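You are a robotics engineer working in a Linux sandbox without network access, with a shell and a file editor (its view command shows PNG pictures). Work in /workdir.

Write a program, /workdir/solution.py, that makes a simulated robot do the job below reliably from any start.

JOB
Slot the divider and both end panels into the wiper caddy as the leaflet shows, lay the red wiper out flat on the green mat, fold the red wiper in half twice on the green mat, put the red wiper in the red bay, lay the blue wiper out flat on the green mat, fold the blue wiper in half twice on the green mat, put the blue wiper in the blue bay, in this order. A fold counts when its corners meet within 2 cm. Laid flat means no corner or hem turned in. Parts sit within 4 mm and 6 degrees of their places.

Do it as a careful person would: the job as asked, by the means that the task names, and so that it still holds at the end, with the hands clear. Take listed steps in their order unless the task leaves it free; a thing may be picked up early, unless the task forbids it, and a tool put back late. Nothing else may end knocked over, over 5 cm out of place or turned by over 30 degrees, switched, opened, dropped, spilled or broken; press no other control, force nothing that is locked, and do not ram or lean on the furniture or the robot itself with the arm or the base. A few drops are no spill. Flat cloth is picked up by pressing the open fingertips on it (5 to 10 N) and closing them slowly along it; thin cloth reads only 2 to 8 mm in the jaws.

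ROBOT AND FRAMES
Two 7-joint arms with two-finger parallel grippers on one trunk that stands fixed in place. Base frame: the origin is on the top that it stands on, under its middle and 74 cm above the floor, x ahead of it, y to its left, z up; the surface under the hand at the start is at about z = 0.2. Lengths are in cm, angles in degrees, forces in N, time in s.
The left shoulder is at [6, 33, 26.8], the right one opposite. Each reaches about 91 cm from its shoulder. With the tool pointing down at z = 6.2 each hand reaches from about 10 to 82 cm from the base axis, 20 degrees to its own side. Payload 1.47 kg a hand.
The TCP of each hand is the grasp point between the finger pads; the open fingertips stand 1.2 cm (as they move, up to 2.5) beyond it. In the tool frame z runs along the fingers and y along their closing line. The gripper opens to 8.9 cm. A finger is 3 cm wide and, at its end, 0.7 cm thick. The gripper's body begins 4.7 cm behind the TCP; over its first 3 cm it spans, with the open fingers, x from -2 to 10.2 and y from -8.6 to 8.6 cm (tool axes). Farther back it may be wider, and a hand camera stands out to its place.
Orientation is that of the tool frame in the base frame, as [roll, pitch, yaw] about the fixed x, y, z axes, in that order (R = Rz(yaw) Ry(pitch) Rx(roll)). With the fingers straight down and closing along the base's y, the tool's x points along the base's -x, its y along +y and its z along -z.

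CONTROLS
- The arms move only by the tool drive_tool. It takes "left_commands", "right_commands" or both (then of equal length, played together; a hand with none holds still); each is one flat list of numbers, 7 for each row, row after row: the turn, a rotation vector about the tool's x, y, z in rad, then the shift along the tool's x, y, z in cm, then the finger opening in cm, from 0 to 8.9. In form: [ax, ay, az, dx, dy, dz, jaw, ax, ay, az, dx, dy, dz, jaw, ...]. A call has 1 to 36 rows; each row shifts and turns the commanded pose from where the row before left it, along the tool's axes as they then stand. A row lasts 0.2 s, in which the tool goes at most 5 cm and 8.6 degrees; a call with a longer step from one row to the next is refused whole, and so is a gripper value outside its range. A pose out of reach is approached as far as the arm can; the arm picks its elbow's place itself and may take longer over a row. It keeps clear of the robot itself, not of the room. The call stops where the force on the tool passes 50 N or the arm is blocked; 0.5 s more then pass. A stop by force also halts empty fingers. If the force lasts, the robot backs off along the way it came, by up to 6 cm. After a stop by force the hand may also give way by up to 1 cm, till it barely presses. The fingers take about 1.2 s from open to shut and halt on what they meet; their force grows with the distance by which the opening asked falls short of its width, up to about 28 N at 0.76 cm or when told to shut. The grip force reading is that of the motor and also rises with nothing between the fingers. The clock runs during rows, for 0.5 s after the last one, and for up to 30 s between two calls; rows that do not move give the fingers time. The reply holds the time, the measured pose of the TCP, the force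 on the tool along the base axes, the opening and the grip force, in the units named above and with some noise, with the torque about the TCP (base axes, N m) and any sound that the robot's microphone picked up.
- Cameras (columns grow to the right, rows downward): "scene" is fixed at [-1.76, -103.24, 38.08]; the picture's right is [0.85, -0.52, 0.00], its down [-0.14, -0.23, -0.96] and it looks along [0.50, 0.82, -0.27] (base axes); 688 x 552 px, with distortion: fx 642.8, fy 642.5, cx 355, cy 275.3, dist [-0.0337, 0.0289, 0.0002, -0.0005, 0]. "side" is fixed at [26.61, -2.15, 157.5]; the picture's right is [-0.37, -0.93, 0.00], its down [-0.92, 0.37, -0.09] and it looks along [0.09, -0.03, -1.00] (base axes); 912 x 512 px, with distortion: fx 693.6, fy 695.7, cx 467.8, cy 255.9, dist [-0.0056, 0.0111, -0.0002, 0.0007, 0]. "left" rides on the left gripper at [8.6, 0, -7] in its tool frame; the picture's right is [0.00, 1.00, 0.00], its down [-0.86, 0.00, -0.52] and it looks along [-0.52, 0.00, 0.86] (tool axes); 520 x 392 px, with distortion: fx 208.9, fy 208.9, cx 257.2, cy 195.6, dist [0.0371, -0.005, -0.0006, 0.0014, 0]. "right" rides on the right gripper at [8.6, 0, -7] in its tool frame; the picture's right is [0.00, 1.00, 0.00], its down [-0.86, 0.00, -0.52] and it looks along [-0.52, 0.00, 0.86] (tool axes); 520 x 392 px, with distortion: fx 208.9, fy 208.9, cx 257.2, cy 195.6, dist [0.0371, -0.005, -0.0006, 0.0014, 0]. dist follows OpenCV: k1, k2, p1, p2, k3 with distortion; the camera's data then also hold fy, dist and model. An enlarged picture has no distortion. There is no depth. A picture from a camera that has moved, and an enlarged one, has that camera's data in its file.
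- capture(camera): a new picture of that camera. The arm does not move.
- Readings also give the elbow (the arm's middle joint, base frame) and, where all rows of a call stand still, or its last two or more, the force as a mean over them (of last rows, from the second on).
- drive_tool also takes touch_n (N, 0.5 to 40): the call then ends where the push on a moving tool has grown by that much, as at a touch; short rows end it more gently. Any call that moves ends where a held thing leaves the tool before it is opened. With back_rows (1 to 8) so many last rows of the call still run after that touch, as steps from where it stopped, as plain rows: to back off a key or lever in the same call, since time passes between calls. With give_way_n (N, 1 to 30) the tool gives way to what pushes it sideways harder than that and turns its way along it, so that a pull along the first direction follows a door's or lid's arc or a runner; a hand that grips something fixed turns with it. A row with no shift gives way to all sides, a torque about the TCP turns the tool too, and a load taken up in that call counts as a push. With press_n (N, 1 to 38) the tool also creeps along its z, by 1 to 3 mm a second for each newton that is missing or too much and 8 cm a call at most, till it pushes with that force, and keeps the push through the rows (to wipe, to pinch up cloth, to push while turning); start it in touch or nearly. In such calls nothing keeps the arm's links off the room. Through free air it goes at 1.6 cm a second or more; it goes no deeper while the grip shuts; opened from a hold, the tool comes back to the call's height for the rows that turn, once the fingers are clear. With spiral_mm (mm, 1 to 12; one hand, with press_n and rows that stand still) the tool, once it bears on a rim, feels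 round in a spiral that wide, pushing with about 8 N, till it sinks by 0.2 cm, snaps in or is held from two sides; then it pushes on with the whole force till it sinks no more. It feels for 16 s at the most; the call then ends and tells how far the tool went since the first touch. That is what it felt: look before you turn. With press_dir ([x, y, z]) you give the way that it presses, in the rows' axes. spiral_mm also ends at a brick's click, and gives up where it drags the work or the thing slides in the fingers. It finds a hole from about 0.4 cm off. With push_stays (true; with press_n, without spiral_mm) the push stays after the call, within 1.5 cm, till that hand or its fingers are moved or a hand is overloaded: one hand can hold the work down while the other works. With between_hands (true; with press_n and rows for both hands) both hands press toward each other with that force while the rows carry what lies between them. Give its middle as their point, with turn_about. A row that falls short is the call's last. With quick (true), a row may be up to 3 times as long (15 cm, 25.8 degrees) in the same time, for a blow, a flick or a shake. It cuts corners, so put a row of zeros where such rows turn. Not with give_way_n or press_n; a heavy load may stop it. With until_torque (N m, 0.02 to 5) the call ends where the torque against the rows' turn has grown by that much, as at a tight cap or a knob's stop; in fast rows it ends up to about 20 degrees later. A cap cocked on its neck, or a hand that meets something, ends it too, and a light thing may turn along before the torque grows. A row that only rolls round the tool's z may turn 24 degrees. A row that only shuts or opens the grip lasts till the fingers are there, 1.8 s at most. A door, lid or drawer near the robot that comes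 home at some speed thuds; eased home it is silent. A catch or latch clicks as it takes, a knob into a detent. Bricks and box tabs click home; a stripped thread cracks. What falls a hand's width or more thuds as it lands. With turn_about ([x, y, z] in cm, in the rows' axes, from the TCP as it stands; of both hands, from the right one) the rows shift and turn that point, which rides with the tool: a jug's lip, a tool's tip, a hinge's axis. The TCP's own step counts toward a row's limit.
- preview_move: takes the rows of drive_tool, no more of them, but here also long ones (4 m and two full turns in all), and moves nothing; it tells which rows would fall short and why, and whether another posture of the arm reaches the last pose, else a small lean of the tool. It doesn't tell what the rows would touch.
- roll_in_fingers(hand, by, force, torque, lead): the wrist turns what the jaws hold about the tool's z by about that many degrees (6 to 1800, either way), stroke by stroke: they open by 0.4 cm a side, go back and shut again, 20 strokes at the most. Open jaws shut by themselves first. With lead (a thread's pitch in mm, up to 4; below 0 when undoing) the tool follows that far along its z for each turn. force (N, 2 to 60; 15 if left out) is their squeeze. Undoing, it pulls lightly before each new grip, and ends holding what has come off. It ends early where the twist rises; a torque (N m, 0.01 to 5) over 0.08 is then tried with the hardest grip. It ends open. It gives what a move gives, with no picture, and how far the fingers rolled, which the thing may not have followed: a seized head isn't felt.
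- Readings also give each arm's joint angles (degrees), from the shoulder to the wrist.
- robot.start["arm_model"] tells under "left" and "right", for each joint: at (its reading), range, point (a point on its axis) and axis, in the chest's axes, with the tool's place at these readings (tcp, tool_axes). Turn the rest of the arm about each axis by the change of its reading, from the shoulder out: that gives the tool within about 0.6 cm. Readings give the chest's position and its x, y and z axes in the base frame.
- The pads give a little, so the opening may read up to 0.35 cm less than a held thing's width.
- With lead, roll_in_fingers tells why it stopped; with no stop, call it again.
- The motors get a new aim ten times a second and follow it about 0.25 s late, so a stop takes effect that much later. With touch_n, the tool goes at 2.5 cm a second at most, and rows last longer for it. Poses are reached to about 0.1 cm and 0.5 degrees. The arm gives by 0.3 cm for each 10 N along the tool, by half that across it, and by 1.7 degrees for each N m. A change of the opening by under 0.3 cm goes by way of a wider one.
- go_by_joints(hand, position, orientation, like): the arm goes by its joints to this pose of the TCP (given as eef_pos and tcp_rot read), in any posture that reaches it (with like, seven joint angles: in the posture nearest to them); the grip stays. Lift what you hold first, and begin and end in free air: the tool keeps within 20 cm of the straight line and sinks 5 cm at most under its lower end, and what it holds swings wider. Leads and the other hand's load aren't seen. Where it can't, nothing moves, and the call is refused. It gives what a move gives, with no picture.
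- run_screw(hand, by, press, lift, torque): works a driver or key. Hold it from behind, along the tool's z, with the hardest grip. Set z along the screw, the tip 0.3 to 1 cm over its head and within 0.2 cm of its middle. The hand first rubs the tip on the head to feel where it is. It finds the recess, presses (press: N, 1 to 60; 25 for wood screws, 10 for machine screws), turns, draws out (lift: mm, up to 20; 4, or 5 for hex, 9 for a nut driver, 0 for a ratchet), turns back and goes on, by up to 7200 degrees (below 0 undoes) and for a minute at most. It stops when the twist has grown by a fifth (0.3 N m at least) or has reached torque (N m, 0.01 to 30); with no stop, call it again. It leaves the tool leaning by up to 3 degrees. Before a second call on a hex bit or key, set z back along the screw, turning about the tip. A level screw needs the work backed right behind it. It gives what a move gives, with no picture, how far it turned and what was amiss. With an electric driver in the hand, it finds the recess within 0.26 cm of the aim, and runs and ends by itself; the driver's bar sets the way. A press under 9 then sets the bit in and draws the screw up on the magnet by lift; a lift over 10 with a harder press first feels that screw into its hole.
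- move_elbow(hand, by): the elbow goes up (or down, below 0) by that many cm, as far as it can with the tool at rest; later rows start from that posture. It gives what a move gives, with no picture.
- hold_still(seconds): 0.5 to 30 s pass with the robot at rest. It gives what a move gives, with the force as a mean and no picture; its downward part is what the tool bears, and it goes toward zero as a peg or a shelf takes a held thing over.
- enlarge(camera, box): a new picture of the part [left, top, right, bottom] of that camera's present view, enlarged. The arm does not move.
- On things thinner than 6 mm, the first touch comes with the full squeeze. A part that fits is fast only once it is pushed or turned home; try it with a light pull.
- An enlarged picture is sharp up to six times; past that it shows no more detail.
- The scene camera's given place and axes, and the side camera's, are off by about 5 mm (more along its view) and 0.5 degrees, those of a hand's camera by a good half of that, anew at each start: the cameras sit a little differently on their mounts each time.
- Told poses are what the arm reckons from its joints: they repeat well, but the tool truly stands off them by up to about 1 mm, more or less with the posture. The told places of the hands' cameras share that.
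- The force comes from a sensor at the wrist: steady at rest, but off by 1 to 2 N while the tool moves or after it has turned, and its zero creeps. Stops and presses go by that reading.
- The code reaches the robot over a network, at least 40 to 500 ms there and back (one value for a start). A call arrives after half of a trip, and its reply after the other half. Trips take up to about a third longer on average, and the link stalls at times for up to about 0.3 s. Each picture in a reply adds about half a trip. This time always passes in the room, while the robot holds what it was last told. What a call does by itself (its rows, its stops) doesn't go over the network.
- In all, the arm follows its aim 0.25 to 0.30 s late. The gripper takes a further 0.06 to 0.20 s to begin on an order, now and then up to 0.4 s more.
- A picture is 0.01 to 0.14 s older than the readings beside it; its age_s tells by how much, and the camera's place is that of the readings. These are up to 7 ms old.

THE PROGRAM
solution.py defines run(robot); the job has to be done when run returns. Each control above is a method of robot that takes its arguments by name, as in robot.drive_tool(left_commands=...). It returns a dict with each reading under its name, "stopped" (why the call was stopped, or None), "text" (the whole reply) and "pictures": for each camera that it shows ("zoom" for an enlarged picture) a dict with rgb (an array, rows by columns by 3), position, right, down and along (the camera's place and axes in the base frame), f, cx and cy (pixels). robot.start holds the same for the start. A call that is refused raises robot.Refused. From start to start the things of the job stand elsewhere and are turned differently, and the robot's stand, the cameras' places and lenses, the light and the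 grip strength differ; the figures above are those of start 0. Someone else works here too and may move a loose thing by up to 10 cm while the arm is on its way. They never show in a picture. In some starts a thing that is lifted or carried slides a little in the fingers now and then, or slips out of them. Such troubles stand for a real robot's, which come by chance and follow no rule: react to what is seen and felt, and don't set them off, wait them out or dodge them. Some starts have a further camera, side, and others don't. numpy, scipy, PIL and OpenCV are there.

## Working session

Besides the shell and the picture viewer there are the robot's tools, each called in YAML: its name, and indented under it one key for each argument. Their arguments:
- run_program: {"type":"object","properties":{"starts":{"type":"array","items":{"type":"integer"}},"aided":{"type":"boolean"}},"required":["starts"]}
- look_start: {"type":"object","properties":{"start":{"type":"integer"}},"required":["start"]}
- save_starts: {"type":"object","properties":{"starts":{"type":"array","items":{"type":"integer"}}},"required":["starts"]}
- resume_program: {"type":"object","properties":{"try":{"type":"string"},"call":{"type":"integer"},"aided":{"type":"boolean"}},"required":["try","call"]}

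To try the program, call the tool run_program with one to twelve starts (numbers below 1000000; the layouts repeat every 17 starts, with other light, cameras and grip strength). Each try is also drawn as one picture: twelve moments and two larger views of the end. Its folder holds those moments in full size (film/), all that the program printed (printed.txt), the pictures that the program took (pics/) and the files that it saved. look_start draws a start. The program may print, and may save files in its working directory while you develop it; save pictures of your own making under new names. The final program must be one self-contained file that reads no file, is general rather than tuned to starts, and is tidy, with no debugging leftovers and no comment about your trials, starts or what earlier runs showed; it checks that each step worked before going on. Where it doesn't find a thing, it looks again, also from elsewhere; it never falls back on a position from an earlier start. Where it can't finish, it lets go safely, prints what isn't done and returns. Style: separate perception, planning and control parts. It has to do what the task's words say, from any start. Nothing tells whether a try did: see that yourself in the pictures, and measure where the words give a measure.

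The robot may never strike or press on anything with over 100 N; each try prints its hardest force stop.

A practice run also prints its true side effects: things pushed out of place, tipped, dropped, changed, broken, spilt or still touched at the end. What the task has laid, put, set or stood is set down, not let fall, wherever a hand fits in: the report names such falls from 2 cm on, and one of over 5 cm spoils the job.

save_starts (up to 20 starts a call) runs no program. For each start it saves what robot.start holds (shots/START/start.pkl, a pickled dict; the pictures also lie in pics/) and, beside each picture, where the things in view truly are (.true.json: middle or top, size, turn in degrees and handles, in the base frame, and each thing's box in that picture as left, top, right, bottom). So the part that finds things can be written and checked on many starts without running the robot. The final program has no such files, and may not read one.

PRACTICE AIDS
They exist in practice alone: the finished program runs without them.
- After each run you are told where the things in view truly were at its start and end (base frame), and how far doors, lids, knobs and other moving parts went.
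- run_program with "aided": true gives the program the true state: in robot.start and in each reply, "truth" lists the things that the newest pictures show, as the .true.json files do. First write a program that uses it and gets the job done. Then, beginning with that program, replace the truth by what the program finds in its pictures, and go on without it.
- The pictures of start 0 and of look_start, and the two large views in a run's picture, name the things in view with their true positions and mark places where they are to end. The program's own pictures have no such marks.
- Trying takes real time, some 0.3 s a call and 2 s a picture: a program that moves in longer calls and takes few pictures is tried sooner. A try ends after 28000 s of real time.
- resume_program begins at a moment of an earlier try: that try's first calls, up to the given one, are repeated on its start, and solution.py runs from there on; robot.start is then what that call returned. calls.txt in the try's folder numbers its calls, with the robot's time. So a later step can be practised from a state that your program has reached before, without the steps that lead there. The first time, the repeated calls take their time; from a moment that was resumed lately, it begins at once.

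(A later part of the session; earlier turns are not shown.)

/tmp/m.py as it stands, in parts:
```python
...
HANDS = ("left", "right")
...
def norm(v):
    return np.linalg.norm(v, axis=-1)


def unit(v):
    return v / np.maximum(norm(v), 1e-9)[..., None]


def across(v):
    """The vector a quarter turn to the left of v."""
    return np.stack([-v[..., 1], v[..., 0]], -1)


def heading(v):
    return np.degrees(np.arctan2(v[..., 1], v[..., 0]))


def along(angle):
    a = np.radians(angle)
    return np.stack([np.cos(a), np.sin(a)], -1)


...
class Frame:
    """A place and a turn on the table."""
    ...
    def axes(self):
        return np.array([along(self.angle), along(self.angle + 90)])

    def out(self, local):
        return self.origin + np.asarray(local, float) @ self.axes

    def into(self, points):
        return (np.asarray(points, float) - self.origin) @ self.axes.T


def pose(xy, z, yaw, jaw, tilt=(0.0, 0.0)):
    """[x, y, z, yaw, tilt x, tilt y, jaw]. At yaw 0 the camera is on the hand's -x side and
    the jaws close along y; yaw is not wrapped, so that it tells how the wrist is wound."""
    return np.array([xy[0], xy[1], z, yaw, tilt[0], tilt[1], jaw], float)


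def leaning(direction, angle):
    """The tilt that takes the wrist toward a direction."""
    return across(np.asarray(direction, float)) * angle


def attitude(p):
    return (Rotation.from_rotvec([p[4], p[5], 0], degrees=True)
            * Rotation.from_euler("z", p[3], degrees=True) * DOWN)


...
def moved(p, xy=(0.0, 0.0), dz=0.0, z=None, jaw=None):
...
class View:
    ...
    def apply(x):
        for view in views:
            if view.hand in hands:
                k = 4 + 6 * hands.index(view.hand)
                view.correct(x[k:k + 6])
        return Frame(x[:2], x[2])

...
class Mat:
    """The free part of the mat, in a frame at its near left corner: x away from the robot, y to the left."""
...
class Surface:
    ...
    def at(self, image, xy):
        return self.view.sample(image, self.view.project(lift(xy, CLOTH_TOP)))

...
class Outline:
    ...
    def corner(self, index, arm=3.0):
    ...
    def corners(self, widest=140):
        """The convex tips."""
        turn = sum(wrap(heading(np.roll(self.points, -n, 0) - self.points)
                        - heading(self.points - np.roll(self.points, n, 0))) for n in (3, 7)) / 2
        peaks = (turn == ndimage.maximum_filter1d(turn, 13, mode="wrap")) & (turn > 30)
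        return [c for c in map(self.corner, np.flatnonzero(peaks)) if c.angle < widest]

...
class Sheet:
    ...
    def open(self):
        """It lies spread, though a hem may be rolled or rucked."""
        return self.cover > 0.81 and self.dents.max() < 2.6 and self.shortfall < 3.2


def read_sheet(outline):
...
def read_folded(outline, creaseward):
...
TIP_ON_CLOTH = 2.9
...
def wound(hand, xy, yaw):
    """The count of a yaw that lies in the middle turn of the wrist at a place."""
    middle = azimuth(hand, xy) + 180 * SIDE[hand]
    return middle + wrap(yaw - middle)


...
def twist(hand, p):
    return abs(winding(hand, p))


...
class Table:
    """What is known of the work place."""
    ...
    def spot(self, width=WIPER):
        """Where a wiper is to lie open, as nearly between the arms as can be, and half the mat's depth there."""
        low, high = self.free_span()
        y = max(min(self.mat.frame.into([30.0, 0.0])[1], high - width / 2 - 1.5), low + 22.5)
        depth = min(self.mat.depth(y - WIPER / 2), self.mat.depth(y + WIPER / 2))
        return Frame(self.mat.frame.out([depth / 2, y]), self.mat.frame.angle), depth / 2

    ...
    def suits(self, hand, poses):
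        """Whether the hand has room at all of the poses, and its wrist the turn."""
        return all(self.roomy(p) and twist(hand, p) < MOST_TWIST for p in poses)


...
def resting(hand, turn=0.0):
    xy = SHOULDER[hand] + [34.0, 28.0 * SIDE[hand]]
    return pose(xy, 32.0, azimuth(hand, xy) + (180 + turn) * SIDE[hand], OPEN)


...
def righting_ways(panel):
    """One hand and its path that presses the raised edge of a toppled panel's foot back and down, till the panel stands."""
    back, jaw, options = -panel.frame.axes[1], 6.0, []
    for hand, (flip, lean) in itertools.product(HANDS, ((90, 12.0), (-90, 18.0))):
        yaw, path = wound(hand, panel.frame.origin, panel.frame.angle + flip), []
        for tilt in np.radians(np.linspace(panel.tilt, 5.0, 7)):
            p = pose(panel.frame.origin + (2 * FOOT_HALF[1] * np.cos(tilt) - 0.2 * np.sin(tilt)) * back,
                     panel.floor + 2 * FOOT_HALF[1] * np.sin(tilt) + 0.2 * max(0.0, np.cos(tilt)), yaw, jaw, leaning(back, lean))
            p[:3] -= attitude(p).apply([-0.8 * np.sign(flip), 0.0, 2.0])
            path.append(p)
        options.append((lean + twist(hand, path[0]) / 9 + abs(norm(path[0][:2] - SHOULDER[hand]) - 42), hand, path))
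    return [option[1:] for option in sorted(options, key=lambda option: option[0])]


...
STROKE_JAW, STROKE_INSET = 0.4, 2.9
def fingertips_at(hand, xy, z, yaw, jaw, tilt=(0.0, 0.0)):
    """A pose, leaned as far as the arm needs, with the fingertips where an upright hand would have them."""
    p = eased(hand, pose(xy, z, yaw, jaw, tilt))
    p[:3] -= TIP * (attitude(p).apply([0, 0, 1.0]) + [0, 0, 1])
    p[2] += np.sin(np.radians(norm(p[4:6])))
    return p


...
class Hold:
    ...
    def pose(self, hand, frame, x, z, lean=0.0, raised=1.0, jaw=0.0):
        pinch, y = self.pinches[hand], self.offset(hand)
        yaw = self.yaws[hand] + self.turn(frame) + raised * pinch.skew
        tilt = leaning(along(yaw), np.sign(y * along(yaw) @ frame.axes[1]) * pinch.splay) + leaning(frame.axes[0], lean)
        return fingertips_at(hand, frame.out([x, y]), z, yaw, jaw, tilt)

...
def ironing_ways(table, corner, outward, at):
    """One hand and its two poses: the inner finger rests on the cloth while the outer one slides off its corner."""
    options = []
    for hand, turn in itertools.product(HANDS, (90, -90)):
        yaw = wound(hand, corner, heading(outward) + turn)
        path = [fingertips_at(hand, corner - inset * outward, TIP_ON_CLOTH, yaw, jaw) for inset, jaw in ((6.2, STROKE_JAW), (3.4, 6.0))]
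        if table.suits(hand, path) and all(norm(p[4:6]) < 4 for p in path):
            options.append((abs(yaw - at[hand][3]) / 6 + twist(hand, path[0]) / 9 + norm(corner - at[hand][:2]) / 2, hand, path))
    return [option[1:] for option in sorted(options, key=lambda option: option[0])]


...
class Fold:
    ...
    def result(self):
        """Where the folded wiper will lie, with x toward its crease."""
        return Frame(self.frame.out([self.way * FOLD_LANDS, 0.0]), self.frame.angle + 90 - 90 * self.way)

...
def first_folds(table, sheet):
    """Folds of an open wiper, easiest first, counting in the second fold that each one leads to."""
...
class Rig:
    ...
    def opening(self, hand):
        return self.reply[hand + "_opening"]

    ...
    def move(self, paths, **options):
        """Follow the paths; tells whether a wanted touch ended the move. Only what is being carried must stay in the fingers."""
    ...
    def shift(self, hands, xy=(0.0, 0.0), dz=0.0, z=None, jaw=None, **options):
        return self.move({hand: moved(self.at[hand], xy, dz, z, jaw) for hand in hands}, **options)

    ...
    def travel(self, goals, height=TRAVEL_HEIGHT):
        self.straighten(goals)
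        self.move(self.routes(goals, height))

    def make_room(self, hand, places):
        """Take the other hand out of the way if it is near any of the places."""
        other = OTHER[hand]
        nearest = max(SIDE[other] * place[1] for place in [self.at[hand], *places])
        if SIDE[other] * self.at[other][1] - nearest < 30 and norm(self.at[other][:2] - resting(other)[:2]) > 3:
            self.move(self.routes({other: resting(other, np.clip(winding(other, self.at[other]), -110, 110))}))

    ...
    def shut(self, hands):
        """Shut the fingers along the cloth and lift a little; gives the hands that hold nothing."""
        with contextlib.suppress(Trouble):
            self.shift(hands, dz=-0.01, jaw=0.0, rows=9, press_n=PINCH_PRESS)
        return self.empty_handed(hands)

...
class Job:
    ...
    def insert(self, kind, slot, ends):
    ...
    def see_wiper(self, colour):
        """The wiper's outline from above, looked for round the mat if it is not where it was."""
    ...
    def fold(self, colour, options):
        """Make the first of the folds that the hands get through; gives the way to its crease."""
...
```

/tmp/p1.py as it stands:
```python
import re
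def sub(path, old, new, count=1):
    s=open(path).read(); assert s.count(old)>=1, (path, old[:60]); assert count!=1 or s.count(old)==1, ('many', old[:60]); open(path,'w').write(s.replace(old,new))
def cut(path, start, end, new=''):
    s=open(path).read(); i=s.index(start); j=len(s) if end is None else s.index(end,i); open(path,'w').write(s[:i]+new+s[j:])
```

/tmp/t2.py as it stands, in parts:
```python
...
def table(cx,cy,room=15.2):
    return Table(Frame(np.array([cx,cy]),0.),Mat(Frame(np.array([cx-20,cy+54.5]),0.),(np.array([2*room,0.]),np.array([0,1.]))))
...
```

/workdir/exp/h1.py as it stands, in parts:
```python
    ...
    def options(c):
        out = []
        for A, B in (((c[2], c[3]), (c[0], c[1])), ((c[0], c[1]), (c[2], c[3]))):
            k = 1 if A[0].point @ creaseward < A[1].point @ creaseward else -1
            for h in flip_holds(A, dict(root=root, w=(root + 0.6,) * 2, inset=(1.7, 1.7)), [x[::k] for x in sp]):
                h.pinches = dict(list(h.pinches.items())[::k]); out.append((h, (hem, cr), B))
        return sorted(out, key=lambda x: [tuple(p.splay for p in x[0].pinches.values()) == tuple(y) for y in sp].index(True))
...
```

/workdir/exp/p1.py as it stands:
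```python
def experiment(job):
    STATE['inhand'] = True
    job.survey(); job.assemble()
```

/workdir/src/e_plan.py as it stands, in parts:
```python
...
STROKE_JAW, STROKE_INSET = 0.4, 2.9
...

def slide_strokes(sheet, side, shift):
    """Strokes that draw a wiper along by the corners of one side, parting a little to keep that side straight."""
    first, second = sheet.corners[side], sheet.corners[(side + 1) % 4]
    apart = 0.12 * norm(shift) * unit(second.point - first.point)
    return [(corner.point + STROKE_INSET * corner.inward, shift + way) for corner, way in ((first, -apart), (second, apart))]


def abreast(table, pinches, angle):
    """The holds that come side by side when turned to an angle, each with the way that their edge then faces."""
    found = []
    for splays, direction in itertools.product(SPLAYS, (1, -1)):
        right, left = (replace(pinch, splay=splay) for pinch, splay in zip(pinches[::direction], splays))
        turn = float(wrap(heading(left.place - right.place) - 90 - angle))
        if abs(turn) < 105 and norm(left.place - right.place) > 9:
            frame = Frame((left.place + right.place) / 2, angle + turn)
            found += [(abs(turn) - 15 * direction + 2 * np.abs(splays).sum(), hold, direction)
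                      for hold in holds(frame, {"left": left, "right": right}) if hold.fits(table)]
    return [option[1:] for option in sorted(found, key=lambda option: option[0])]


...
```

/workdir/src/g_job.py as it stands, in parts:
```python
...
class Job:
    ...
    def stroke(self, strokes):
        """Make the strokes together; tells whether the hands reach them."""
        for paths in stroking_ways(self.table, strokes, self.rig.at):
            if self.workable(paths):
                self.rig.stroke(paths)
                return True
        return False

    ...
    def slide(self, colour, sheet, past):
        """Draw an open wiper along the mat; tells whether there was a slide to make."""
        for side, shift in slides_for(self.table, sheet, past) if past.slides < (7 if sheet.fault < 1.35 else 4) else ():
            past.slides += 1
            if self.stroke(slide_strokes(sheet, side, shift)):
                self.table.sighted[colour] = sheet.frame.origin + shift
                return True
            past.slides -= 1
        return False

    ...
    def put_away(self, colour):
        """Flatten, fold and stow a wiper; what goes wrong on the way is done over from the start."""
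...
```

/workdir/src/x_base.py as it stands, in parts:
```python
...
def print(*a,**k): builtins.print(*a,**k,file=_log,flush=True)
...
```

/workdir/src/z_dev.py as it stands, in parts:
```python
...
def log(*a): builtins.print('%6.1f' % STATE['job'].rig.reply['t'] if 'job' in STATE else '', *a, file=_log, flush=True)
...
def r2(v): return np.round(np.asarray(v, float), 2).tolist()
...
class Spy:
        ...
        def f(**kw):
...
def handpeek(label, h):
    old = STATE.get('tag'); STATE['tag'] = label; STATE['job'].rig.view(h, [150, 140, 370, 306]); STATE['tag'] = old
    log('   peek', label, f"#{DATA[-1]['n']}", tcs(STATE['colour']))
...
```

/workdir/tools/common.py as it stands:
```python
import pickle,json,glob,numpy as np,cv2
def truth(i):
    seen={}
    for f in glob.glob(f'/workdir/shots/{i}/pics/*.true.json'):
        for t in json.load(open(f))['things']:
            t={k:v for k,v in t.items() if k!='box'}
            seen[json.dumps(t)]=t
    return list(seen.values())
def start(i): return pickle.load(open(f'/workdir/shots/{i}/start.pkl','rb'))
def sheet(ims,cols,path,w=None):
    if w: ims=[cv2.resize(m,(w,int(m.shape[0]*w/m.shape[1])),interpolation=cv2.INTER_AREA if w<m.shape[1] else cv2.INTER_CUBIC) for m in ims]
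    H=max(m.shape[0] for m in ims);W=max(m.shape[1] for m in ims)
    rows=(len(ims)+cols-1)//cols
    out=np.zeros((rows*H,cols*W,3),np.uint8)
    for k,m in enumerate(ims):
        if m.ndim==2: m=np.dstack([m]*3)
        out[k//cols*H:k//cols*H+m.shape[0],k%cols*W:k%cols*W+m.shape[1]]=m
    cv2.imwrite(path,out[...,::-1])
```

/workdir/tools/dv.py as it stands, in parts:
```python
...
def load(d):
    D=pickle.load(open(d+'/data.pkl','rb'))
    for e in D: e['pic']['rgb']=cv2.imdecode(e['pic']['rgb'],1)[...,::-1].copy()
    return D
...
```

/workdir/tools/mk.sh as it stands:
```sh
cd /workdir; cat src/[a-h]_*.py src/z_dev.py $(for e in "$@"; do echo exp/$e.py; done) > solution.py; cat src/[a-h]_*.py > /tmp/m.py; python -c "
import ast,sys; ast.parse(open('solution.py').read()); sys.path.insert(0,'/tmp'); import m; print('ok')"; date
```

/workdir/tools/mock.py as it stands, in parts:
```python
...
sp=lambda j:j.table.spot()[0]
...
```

```bash
cd /workdir; cat > /tmp/p5.py <<'E'
exec(open('/tmp/p1.py').read())
P='src/e_plan.py'
cut(P,'    for hand, turn in itertools.product(HANDS, (90, -90)):\n        yaw = wound(hand, corner','    return [option[1:]','''    for hand, flip, slant in itertools.product(HANDS, (90, -90), (0, 20, -20, 38, -38)):
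        u, yaw = along(heading(outward) + slant), wound(hand, corner, heading(outward) + slant + flip)
        path = [fingertips_at(hand, corner - outward - back * u, TIP_ON_CLOTH, yaw, jaw) for back, jaw in ((5.2, STROKE_JAW), (2.4, 6.0))]
        if table.suits(hand, path) and all(norm(p[4:6]) < 14 and abs(p[4:6] @ across(u)) < 2.5 for p in path):
            options.append((abs(slant) + abs(yaw - at[hand][3]) / 6 + twist(hand, path[0]) / 9 + norm(corner - at[hand][:2]) / 2, hand, path))
''')
E
python /tmp/p5.py && sh tools/mk.sh && python - <<'E'
import sys; sys.path.insert(0,'/tmp')
from m import *
Q=np.array([[-1,-1],[1,-1],[1,1],[-1,1.]])
for cy in (-51,-31,-16,-6):
  for cx,depth in ((41.5,29.3),(41.5,31.5),(36.5,30)):
    tb=Table(Frame(np.array([cx,cy]),0.0),Mat(Frame(np.array([cx-20,cy+54.5]),0.0),(np.array([depth,-15.0]),np.array([0.0,1.0])))); sp=tb.spot()[0]
    print(cx,cy,depth,[len(ironing_ways(tb,sp.out(q*13.75),unit(q),{h:resting(h) for h in HANDS})) for q in Q],end=' | ')
  print()
E
for s in 1 6 7 9; do (CURL=1 python tools/mock.py $s 2>&1 | grep "TROUBLE\|Error\|Stopped\|RESULT\|end; \|IRON\|File" | cut -c1-90 | head -12); done
```

```text
ok
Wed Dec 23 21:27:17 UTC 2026
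41.5 -51 29.3 [8, 0, 0, 18] | 41.5 -51 31.5 [10, 7, 12, 18] | 36.5 -51 30 [8, 0, 0, 18] | 
41.5 -31 29.3 [16, 0, 0, 18] | 41.5 -31 31.5 [17, 12, 12, 18] | 36.5 -31 30 [16, 0, 0, 18] | 
41.5 -16 29.3 [16, 0, 0, 8] | 41.5 -16 31.5 [16, 12, 5, 8] | 36.5 -16 30 [16, 0, 2, 8] | 
41.5 -6 29.3 [16, 0, 0, 3] | 41.5 -6 31.5 [16, 12, 6, 4] | 36.5 -6 30 [14, 0, 0, 4] | 
 363.4   IRON [2]
 488.2   bay_content RESULT bay #38 [14.2, 14.0] [7.2, 7.1] GAPS [14.0, 14.0, 14.0, 14.0, 
 619.2   IRON [2]
 636.0   IRON [2]
 817.2   bay_content RESULT bay #66 [14.2, 14.0] [7.2, 7.1] GAPS [14.0, 14.0, 14.0, 14.0, 
 820.6 end; real 11
Stopped: the blue wiper does not come to lie flat. Not done: flatten, fold and stow the bl
 301.0   IRON [2]
 422.2   bay_content RESULT bay #35 [14.2, 14.0] [7.2, 7.1] GAPS [14.0, 14.0, 14.0, 14.0, 
2385.6   TROUBLE in flatten the blue wiper does not come to lie flat
2391.4 end; real 31
 284.4   IRON [2]
 401.2   bay_content RESULT bay #35 [14.0, 14.2] [7.2, 7.1] GAPS [14.0, 14.0, 14.0, 14.0, 
 538.6   IRON [2]
 660.8   bay_content RESULT bay #55 [14.2, 14.0] [7.2, 7.1] GAPS [14.0, 14.0, 14.0, 14.0, 
 662.2 end; real 9
  48.2   TROUBLE in look_over_mat the edges of the green mat do not fit together
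  77.2   TROUBLE in look_over_mat the edges of the green mat do not fit together
  91.8   TROUBLE in look_over_mat the edges of the green mat do not fit together
 110.2   TROUBLE in insert the divider has been moved
 124.2   TROUBLE in look_over_mat the edges of the green mat do not fit together
 139.0   TROUBLE in look_over_mat the edges of the green mat do not fit together
 390.4   IRON [2]
 517.8   bay_content RESULT bay #48 [14.2, 14.0] [7.2, 7.1] GAPS [14.0, 14.0, 14.0, 14.0, 
 660.6   IRON [2]
 791.8   bay_content RESULT bay #68 [14.0, 14.2] [7.2, 7.1] GAPS [14.0, 14.0, 14.0, 14.0, 
 793.2 end; real 11
```

```bash
cd /workdir; CURL=1 python tools/mock.py 6 2>&1 | grep -v "TRUE \[\[\|joints" | sed -n '/flatten blue/,$p' | cut -c1-150 | sed -n 9,26p; grep -h "look_over_mat \[" runs/031_*/log.txt | awk '{print $7}' | sort | uniq -c | tr '\n' ' '
```

```text
 487.8   tauten 2.6 gap 36.3
 501.4   see_wiper #42 r cover 0.433 fault 12.8 dent [0.1, 0.1, 0.1, 0.2] ruck [0.01, 0.0, 0.0, 0.0] curl [0.0, 0.0, 0.0, 13.2] mat 1.00
 501.4   pair H at [[39.1, 35.7], [25.7, 19.9]] off [3.4, 3.4] w [4.4, 4.2] lays 0
 511.2   empty_handed l ok 0.22; r ok 0.22;
 511.2    hang turn 40 [13.8, 0.0]
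 521.6   tauten 3.5 gap 28.5
 535.8   see_wiper #44 r cover 0.922 fault 1.7 dent [0.1, 0.0, 0.1, 0.0] ruck [0.0, 0.0, 0.0, 0.0] curl [0.0, 0.0, 0.0, 0.0] mat 1.00
 535.8   stroke False [([19.8, 31.3], [-3.5, 0.4]), ([19.8, 10.1], [-3.5, -0.4])]
 535.8   stroke False [([19.8, 31.3], [-2.4, 0.3]), ([19.8, 10.1], [-2.5, -0.3])]
 535.8   pair H at [[42.4, 9.9], [42.3, 31.6]] off [3.3, 3.4] w [4.2, 4.2] lays 1
 545.6   empty_handed l ok 0.22; r ok 0.22;
 545.6    hang turn 0 [-17.5, 8.0]
 553.6   tauten 3.1 gap 27.9
 567.2   see_wiper #46 r cover 0.922 fault 1.7 dent [0.1, 0.0, 0.1, 0.0] ruck [0.0, 0.0, 0.0, 0.0] curl [0.0, 0.0, 0.0, 0.0] mat 1.00
 567.2   stroke False [([19.8, 31.3], [-3.0, 0.4]), ([19.8, 10.1], [-3.0, -0.4])]
 567.2   stroke False [([19.8, 31.3], [-2.1, 0.3]), ([19.8, 10.1], [-2.1, -0.3])]
 567.2   pair H at [[20.7, 31.6], [20.7, 9.9]] off [3.6, 3.5] w [4.2, 4.2] lays 2
 567.2   pair H at [[43.5, 30.4], [19.5, 30.4]] off [3.5, 3.6] w [4.2, 4.2] lays 2
      2 14.5       1 14.6       1 14.8       1 14.9       1 15.0       5 15.1       2 15.5       1 15.6      14 15.7       5 15.8       1 15.9       4 16.0       5 16.1       3 16.2       1 16.3 
```

```bash
cd /workdir; cat > /tmp/p6.py <<'E'
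exec(open('/tmp/p1.py').read())
P='src/e_plan.py'
cut(P,'def slide_strokes(','def abreast(','''def slide_strokes(sheet, side, shift):
    """Sets of strokes that draw a wiper along by one side: at its corners, parting a little to keep that side
    straight; where the hands do not get there, farther in, or at its middle."""
    first, second = (corner.point + STROKE_INSET * corner.inward for corner in (sheet.corners[side], sheet.corners[(side + 1) % 4]))
    u, apart = unit(second - first), 0.12 * norm(shift)
    pairs = [[(first + a * u, shift - apart * u), (second - b * u, shift + apart * u)] for a, b in ((0, 0), (5, 0), (0, 5))]
    return pairs + [[((first + second) / 2, shift)]]


''')
sub('src/g_job.py','if self.stroke(slide_strokes(sheet, side, shift)):','if any(map(self.stroke, slide_strokes(sheet, side, shift))):')
E
python /tmp/p6.py; cat > exp/n1.py <<'E'
def experiment(job):
    job.put_away('red')
E
sh tools/mk.sh; CURL=1 python tools/mock.py 6 2>&1 | grep "TROUBLE\|Error\|Stopped\|RESULT\|end; \|File" | cut -c1-90 | head; sh tools/mk.sh r13 n1
```

```text
ok
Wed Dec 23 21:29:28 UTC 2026
 422.2   bay_content RESULT bay #35 [14.2, 14.0] [7.2, 7.1] GAPS [14.0, 14.0, 14.0, 14.0, 
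 713.6   bay_content RESULT bay #61 [14.2, 14.0] [7.2, 7.1] GAPS [14.0, 14.0, 14.0, 14.0, 
 717.0 end; real 9
ok
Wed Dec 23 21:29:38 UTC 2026
```

resume_program:
  try: "032_start13"
  call: 206
  aided: true

```text
start 13: the program ran to its end; ended at 556 s after 97 calls; force stops 0; side effects: none; picture: runs/039_start13/film.png
truly, at the start (base frame, cm): caddy end panel middle [15.7, -15.3, 4.3], turned -69.0 degrees; caddy divider middle [30.0, -14.8, 2.7], turned -59.0 degrees; caddy end panel middle [43.6, -18.2, 4.5], turned -58.0 degrees; red wiper middle [23.5, 27.7, 1.9], its own corners [[31.8, 20.2, 0.1], [28.6, 28.7, 0.1], [21.9, 35.6, 0.2], [25.2, 19.2, 0.4]], 21% lying open; green mat top [47.3, -19.0, 0.2], turned 90.0 degrees; red bay top [32.6, -41.0, 0.6], turned 90.0 degrees; blue wiper middle [51.0, 30.5, 1.6], its own corners [[53.9, 23.8, 0.1], [52.4, 30.8, 0.1], [49.4, 43.8, 0.1], [48.9, 27.7, 5.7]], 22% lying open; blue bay top [50.4, -41.0, 0.6], turned 90.0 degrees; wiper caddy middle [41.5, -41.0, 3.0], turned -90.0 degrees; wiper caddy leaflet middle [62.8, -8.8, 13.5], turned -89.0 degrees; red hose plug middle [32.2, -58.6, 0.8], turned 0.0 degrees
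truly, at the end (base frame, cm): caddy end panel middle [41.4, -60.7, 4.3], turned -70.0 degrees; caddy divider middle [29.7, -63.0, 2.4], turned -56.0 degrees; caddy end panel middle [24.4, -67.2, 1.0], turned -49.0 degrees; red wiper middle [33.0, -41.0, 1.1], its own corners [[39.4, -33.7, 0.7], [39.1, -35.3, 0.7], [40.5, -36.0, 1.2], [39.0, -33.5, 0.8]], 27% lying open; green mat top [47.3, -19.0, 0.2], turned 90.0 degrees; red bay top [32.6, -41.0, 0.6], turned 90.0 degrees; blue wiper middle [51.0, 30.5, 1.6], its own corners [[53.9, 23.8, 0.1], [52.4, 30.8, 0.1], [49.4, 43.8, 0.1], [48.9, 27.7, 5.7]], 22% lying open; blue bay top [50.4, -41.0, 0.6], turned 90.0 degrees; blue hose plug middle [36.6, -64.1, 0.8], turned 0.0 degrees; red hose plug middle [33.8, -58.4, 0.8], turned 6.0 degrees; yellow hose plug middle [40.2, -70.6, 0.8], turned 0.0 degrees; red hose plug middle [21.8, -59.3, 0.8], turned -150.0 degrees; wiper caddy middle [41.5, -41.0, 3.0], turned -90.0 degrees
```

```bash
cd /workdir; grep -v "TRUE \[\[\|joints" runs/039_start13/log.txt | cut -c1-260
```

```text
 389.1 > flatten red
 392.1   see_wiper #2 l cover 1.010 fault 0.5 dent [0.3, 0.3, 0.5, 0.1] ruck [0.0, 0.01, 0.0, 0.0] curl [0.0, 0.1, 0.6, 0.1] mat 0.98
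 392.1   IRON [2]
 406.2   see_wiper #4 l cover 1.011 fault 0.4 dent [0.2, 0.2, 0.2, 0.1] ruck [0.01, 0.01, 0.0, 0.01] curl [0.1, 0.1, 0.1, 0.2] mat 0.98
 406.2 > fold red
 425.1   empty_handed l ok 0.24; r ok 0.29;
 425.1   layover 1 ahead [-1.0, -0.0] {'right': ([35.0, -13.9], 123, 0.29), 'left': ([34.9, 9.8], -51, 0.24)}
 445.9   see_wiper #6 l cover 0.511 fault 10.7 dent [0.2, 0.4, 0.3, 0.3] ruck [0.02, 0.0, 0.01, 0.03] curl [0.4, 0.3, 0.3, 0.3] mat 1.00
 445.9   folded1 #6 misfit 0.7 depths [13.9, 13.8, 13.8] widths [28.1, 28.0] ang -179.5 true [[-6.5, 14.1, 0.4], [-6.4, 13.8, 0.5], [-6.5, -13.8, 0.4], [-6.4, -13.7, 0.3]] GAPS [0.2, 0.3, 27.5, 27.6, 27.8, 27.9]
 445.9 > fold red
 479.7   empty_handed l ok 0.20; r ok 0.40;
 479.7   layover 2 ahead [0.0, -1.0] {'right': ([39.6, -1.6], 43, 0.4), 'left': ([28.6, -1.7], -123, 0.2)}
 481.7    lifted #7 [0.36, 0.2]
 506.1   see_wiper #9 r cover 0.254 fault 16.4 dent [0.4, 0.4, 0.1, 0.7] ruck [0.04, 0.37, 0.03, 0.0] curl [1.0, 0.5, 0.1, 0.1] mat 1.00
 506.1   folded2 #9 misfit 1.0 depths [13.8, 14.0, 14.0] widths [14.0, 13.6] ang -92.4 true [[-7.0, 6.9, 0.3], [-6.0, 3.7, 0.3], [-6.9, 6.3, 0.9], [-7.0, 6.7, 0.5]] GAPS [0.3, 0.6, 0.9, 2.9, 3.2, 3.4]
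 506.1 > stow red
 511.9   find_caddy_again [41.63, -40.92] 0.3
 516.7   see_wiper #12 r cover 0.253 fault 16.4 dent [0.4, 0.4, 0.1, 0.7] ruck [0.05, 0.32, 0.03, 0.01] curl [1.0, 0.5, 0.1, 0.1] mat 1.00
 516.7   folded3 #12 misfit 1.1 depths [13.8, 14.0, 14.1] widths [14.0, 13.6] ang -92.4 true [[-6.9, 6.9, 0.3], [-5.9, 3.7, 0.3], [-6.8, 6.3, 0.9], [-6.9, 6.7, 0.5]] GAPS [0.3, 0.6, 0.9, 2.9, 3.2, 3.4]
 532.8   empty_handed r ok 0.32;
 554.2 > let_go
 555.9 end; real 442
```

```bash
cd /workdir; python tools/dv.py 3 460 /workdir/runs/039_start13:6-9; grep RESULT runs/039_start13/log.txt | cut -c1-200
```

```text
4
 554.2   bay_content RESULT bay #13 [15.7, 15.0] [8.1, 8.3] GAPS [0.5, 1.6, 1.6, 1.8, 2.6, 2.9] TRUE [[39.4, -33.7, 0.7], [39.1, -35.3, 0.7], [40.5, -36.0, 1.2], [39.0, -33.5, 0.8]] open 0.27 top 3.1 
```

View /workdir/v/a.png

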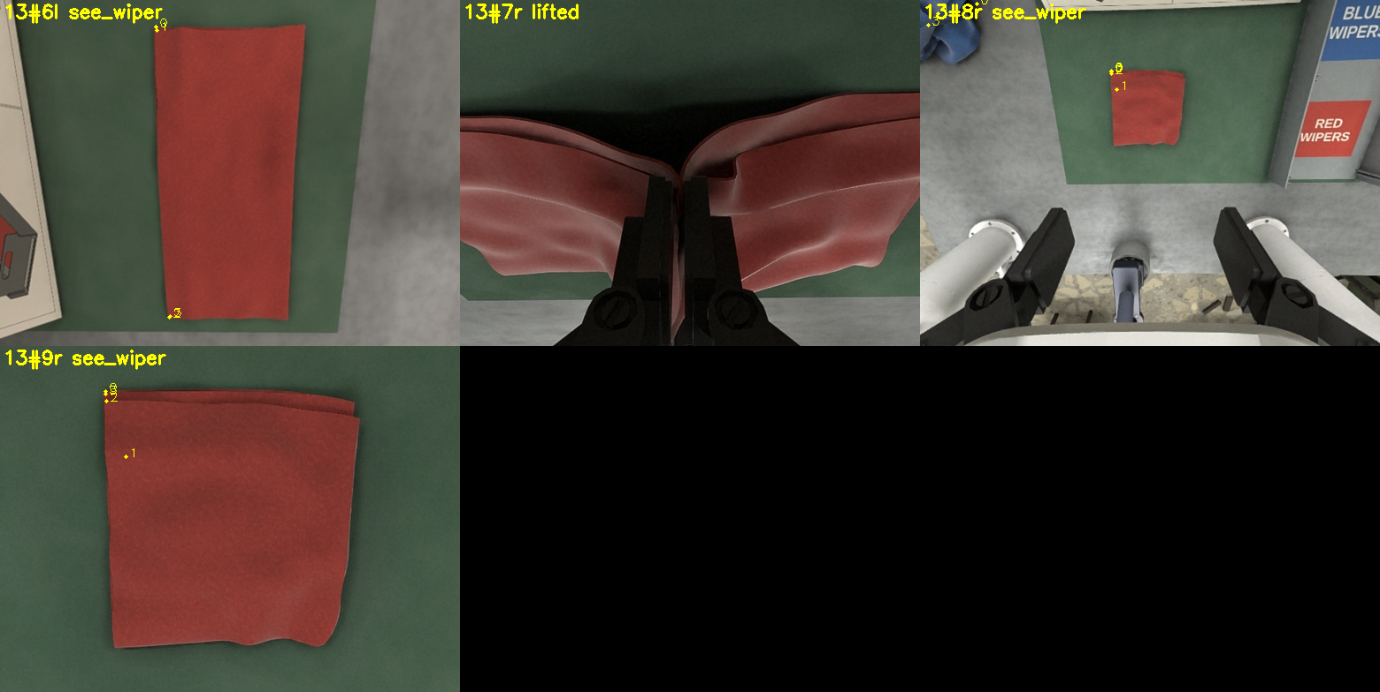

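```bash
cd /workdir; cat > exp/n2.py <<'E'
def trial(job, hand, ahead, y, lean, D, push, splay, width=4.0):
    rig = job.rig; o = job.see_wiper('red'); k = read_folded(o, ahead); L = k.frame.into(o.points)
    hem = k.frame.out([np.median(L[(np.abs(L[:, 1] - y) < 2.0) & (L[:, 0] < 0), 0]), y]); u = k.frame.axes[0]; yaw = wound(hand, hem, heading(u))
    def at(c, a):
        p = pose(hem + c * u, 0.45, yaw, width, leaning(-u, a)); p[:3] -= attitude(p).apply([1.3, 0, 2.35]); p[2] += 2.6 * max(0, -np.sin(np.radians(a))); return p
    a, b, c = at(-D, lean), at(push - D, lean), at(push - D, splay)
    rig.make_room(hand, [a]); rig.travel({hand: moved(a, dz=6.0)}); rig.move({hand: [moved(a, dz=1.5), a]}, speed=2.5, rows=2); rig.shift([hand], rows=3, press_n=4.0)
    dz = rig.at[hand][2] - a[2]; handpeek(f'down {lean} {D} {push} {splay}', hand)
    if push: rig.move({hand: moved(b, dz=dz)}, rows=4, press_n=4.0); rig.move({hand: moved(c, dz=dz)}, turn=3.0, press_n=4.0)
    rig.shift([hand], rows=3, press_n=7.0); dz2 = rig.at[hand][2] - c[2]; handpeek('rocked', hand)
    rig.shut([hand]); o1 = rig.opening(hand); z = rig.at[hand][2]; rig.shift([hand], dz=1.5, speed=1.0); rig.shift([hand]); handpeek('lifted', hand)
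    log('TRIAL', y, lean, D, push, splay, 'dz', r2(dz), r2(dz2), 'open', r2(o1), r2(rig.opening(hand)))
    rig.shift([hand], z=z - 1.1, speed=1.0); rig.shift([hand], rows=2, press_n=4.0); rig.shift([hand], jaw=width, rows=6, press_n=4.0); rig.shift([hand], dz=6.0)
def experiment(job):
    sheet = read_sheet(job.see_wiper('red'))
    ahead = job.fold('red', (f for f in first_folds(job.table, sheet) if abs(f.result.axes[0][1]) > 0.9))
    hand = 'right' if ahead[1] > 0 else 'left'
    for t in ((-9.5, 10, 0.9, 0.9, 24), (9.5, 30, 0.2, 0.0, 30), (-3.2, -6, 0.7, 0.9, 24), (3.2, 15, 0.7, 0.6, 28)):
        trial(job, hand, ahead, *t)
E
sh tools/mk.sh r13 n2; python tools/mock.py 13 2>&1 | grep "TROUBLE\|Error\|Stopped\|TRIAL\|end; \|File" | cut -c1-120 | head
```

```text
ok
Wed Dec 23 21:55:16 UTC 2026
  63.0 TRIAL -9.5 10 0.9 0.9 24 dz 0.0 0.0 open 0.22 0.22
  83.4 TRIAL 9.5 30 0.2 0.0 30 dz -0.0 -0.0 open 0.22 0.22
 107.8 TRIAL -3.2 -6 0.7 0.9 24 dz 0.0 0.0 open 0.22 0.22
 131.2 TRIAL 3.2 15 0.7 0.6 28 dz 0.0 0.0 open 0.22 0.22
 140.6 end; real 1
```

resume_program:
  try: "032_start13"
  call: 206
  aided: true

```text
start 13: the program ran to its end; ended at 591 s after 125 calls; force stops 0; side effects: none; picture: runs/040_start13/film.png
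truly, at the start (base frame, cm): caddy end panel middle [15.7, -15.3, 4.3], turned -69.0 degrees; caddy divider middle [30.0, -14.8, 2.7], turned -59.0 degrees; caddy end panel middle [43.6, -18.2, 4.5], turned -58.0 degrees; red wiper middle [23.5, 27.7, 1.9], its own corners [[31.8, 20.2, 0.1], [28.6, 28.7, 0.1], [21.9, 35.6, 0.2], [25.2, 19.2, 0.4]], 21% lying open; green mat top [47.3, -19.0, 0.2], turned 90.0 degrees; red bay top [32.6, -41.0, 0.6], turned 90.0 degrees; blue wiper middle [51.0, 30.5, 1.6], its own corners [[53.9, 23.8, 0.1], [52.4, 30.8, 0.1], [49.4, 43.8, 0.1], [48.9, 27.7, 5.7]], 22% lying open; blue bay top [50.4, -41.0, 0.6], turned 90.0 degrees; wiper caddy middle [41.5, -41.0, 3.0], turned -90.0 degrees; wiper caddy leaflet middle [62.8, -8.8, 13.5], turned -89.0 degrees; red hose plug middle [32.2, -58.6, 0.8], turned 0.0 degrees
truly, at the end (base frame, cm): caddy end panel middle [41.4, -60.7, 4.3], turned -70.0 degrees; caddy divider middle [29.7, -63.0, 2.4], turned -56.0 degrees; caddy end panel middle [24.4, -67.2, 1.0], turned -49.0 degrees; red wiper middle [37.1, 0.7, 0.7], its own corners [[26.1, -7.0, 0.4], [48.4, -5.1, 0.5], [49.4, -5.7, 0.3], [26.4, -7.2, 0.3]], 46% lying open; green mat top [47.3, -19.0, 0.2], turned 90.0 degrees; red bay top [32.6, -41.0, 0.6], turned 90.0 degrees; blue wiper middle [51.0, 30.5, 1.6], its own corners [[53.9, 23.8, 0.1], [52.4, 30.8, 0.1], [49.4, 43.8, 0.1], [48.9, 27.7, 5.7]], 22% lying open; blue bay top [50.4, -41.0, 0.6], turned 90.0 degrees; blue hose plug middle [36.6, -64.1, 0.8], turned 0.0 degrees; red hose plug middle [33.8, -58.4, 0.8], turned 6.0 degrees; yellow hose plug middle [40.2, -70.6, 0.8], turned 0.0 degrees; red hose plug middle [21.8, -59.3, 0.8], turned -150.0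 degrees; wiper caddy middle [41.5, -41.0, 3.0], turned -90.0 degrees
```

```bash
cd /workdir; grep "TRIAL\|folded\|TROUBLE\|!\|layover\|Error" runs/040_start13/log.txt | cut -c1-230; python - <<'E'
import pickle,cv2,numpy as np,sys
sys.path.insert(0,'tools'); from common import sheet
D=pickle.load(open('runs/040_start13/data.pkl','rb')); ims=[]
for d in D:
    if d['tag'] and d['tag'].split()[0] in('down','rocked','lifted'):
        m=cv2.imdecode(d['pic']['rgb'],1)[...,::-1]; m=np.ascontiguousarray(np.uint8(255*(m/255.)**0.7)); cv2.putText(m,d['tag'],(5,22),0,.8,(255,255,0),2); ims.append(m)
sheet(ims,3,'v/a.png',420)
E
```

```text
 424.3   layover 1 ahead [-0.0, 1.0] {'left': ([46.7, -1.7], -138, 0.24), 'right': ([22.8, -2.3], -120, 0.24)}
 445.7   folded1 #4 misfit 0.8 depths [13.9, 13.8, 14.0] widths [28.0, 27.8] ang 92.3 true [[-6.7, 13.9, 0.8], [-6.7, -13.3, 0.6], [-6.4, -13.8, 0.3], [-6.5, 13.5, 0.3]] GAPS [0.6, 0.7, 26.8, 27.1, 27.3, 27.6]
 481.1 TRIAL -9.5 10 0.9 0.9 24 dz -0.1 -0.07 open 0.53 0.53
 494.1   folded1 #9 misfit 0.0 depths [13.5, 13.5, 13.0] widths [26.6, 27.6] ang 93.7 true [[-6.9, 13.3, 0.8], [-6.4, -12.4, 0.5], [-7.2, -13.3, 0.3], [-6.8, 13.0, 0.3]] GAPS [0.6, 1.2, 25.4, 25.7, 26.2, 26.5]
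 512.9 TRIAL 9.5 30 0.2 0.0 30 dz -0.08 -0.08 open 0.2 0.2
 522.5   folded1 #14 misfit 5.0 depths [11.8, 13.7, 10.2] widths [26.5, 27.5] ang 93.5 true [[-6.5, 13.1, 0.4], [-6.7, -12.1, 0.5], [-7.3, -13.0, 0.3], [-6.7, 12.9, 0.3]] GAPS [0.3, 1.1, 24.9, 25.1, 25.9, 26.1]
 542.9 TRIAL -3.2 -6 0.7 0.9 24 dz 0.1 0.02 open 0.36 0.36
 553.0   folded1 #19 misfit 3.9 depths [12.2, 13.4, 11.7] widths [24.5, 18.1] ang 92.8 true [[-7.9, 11.6, 0.4], [-6.8, -10.9, 0.5], [-8.0, -12.0, 0.3], [-8.0, 11.6, 0.3]] GAPS [0.2, 1.6, 22.5, 22.6, 23.5, 23.6]
 579.5 TRIAL 3.2 15 0.7 0.6 28 dz -0.09 -0.05 open 0.36 0.36
```

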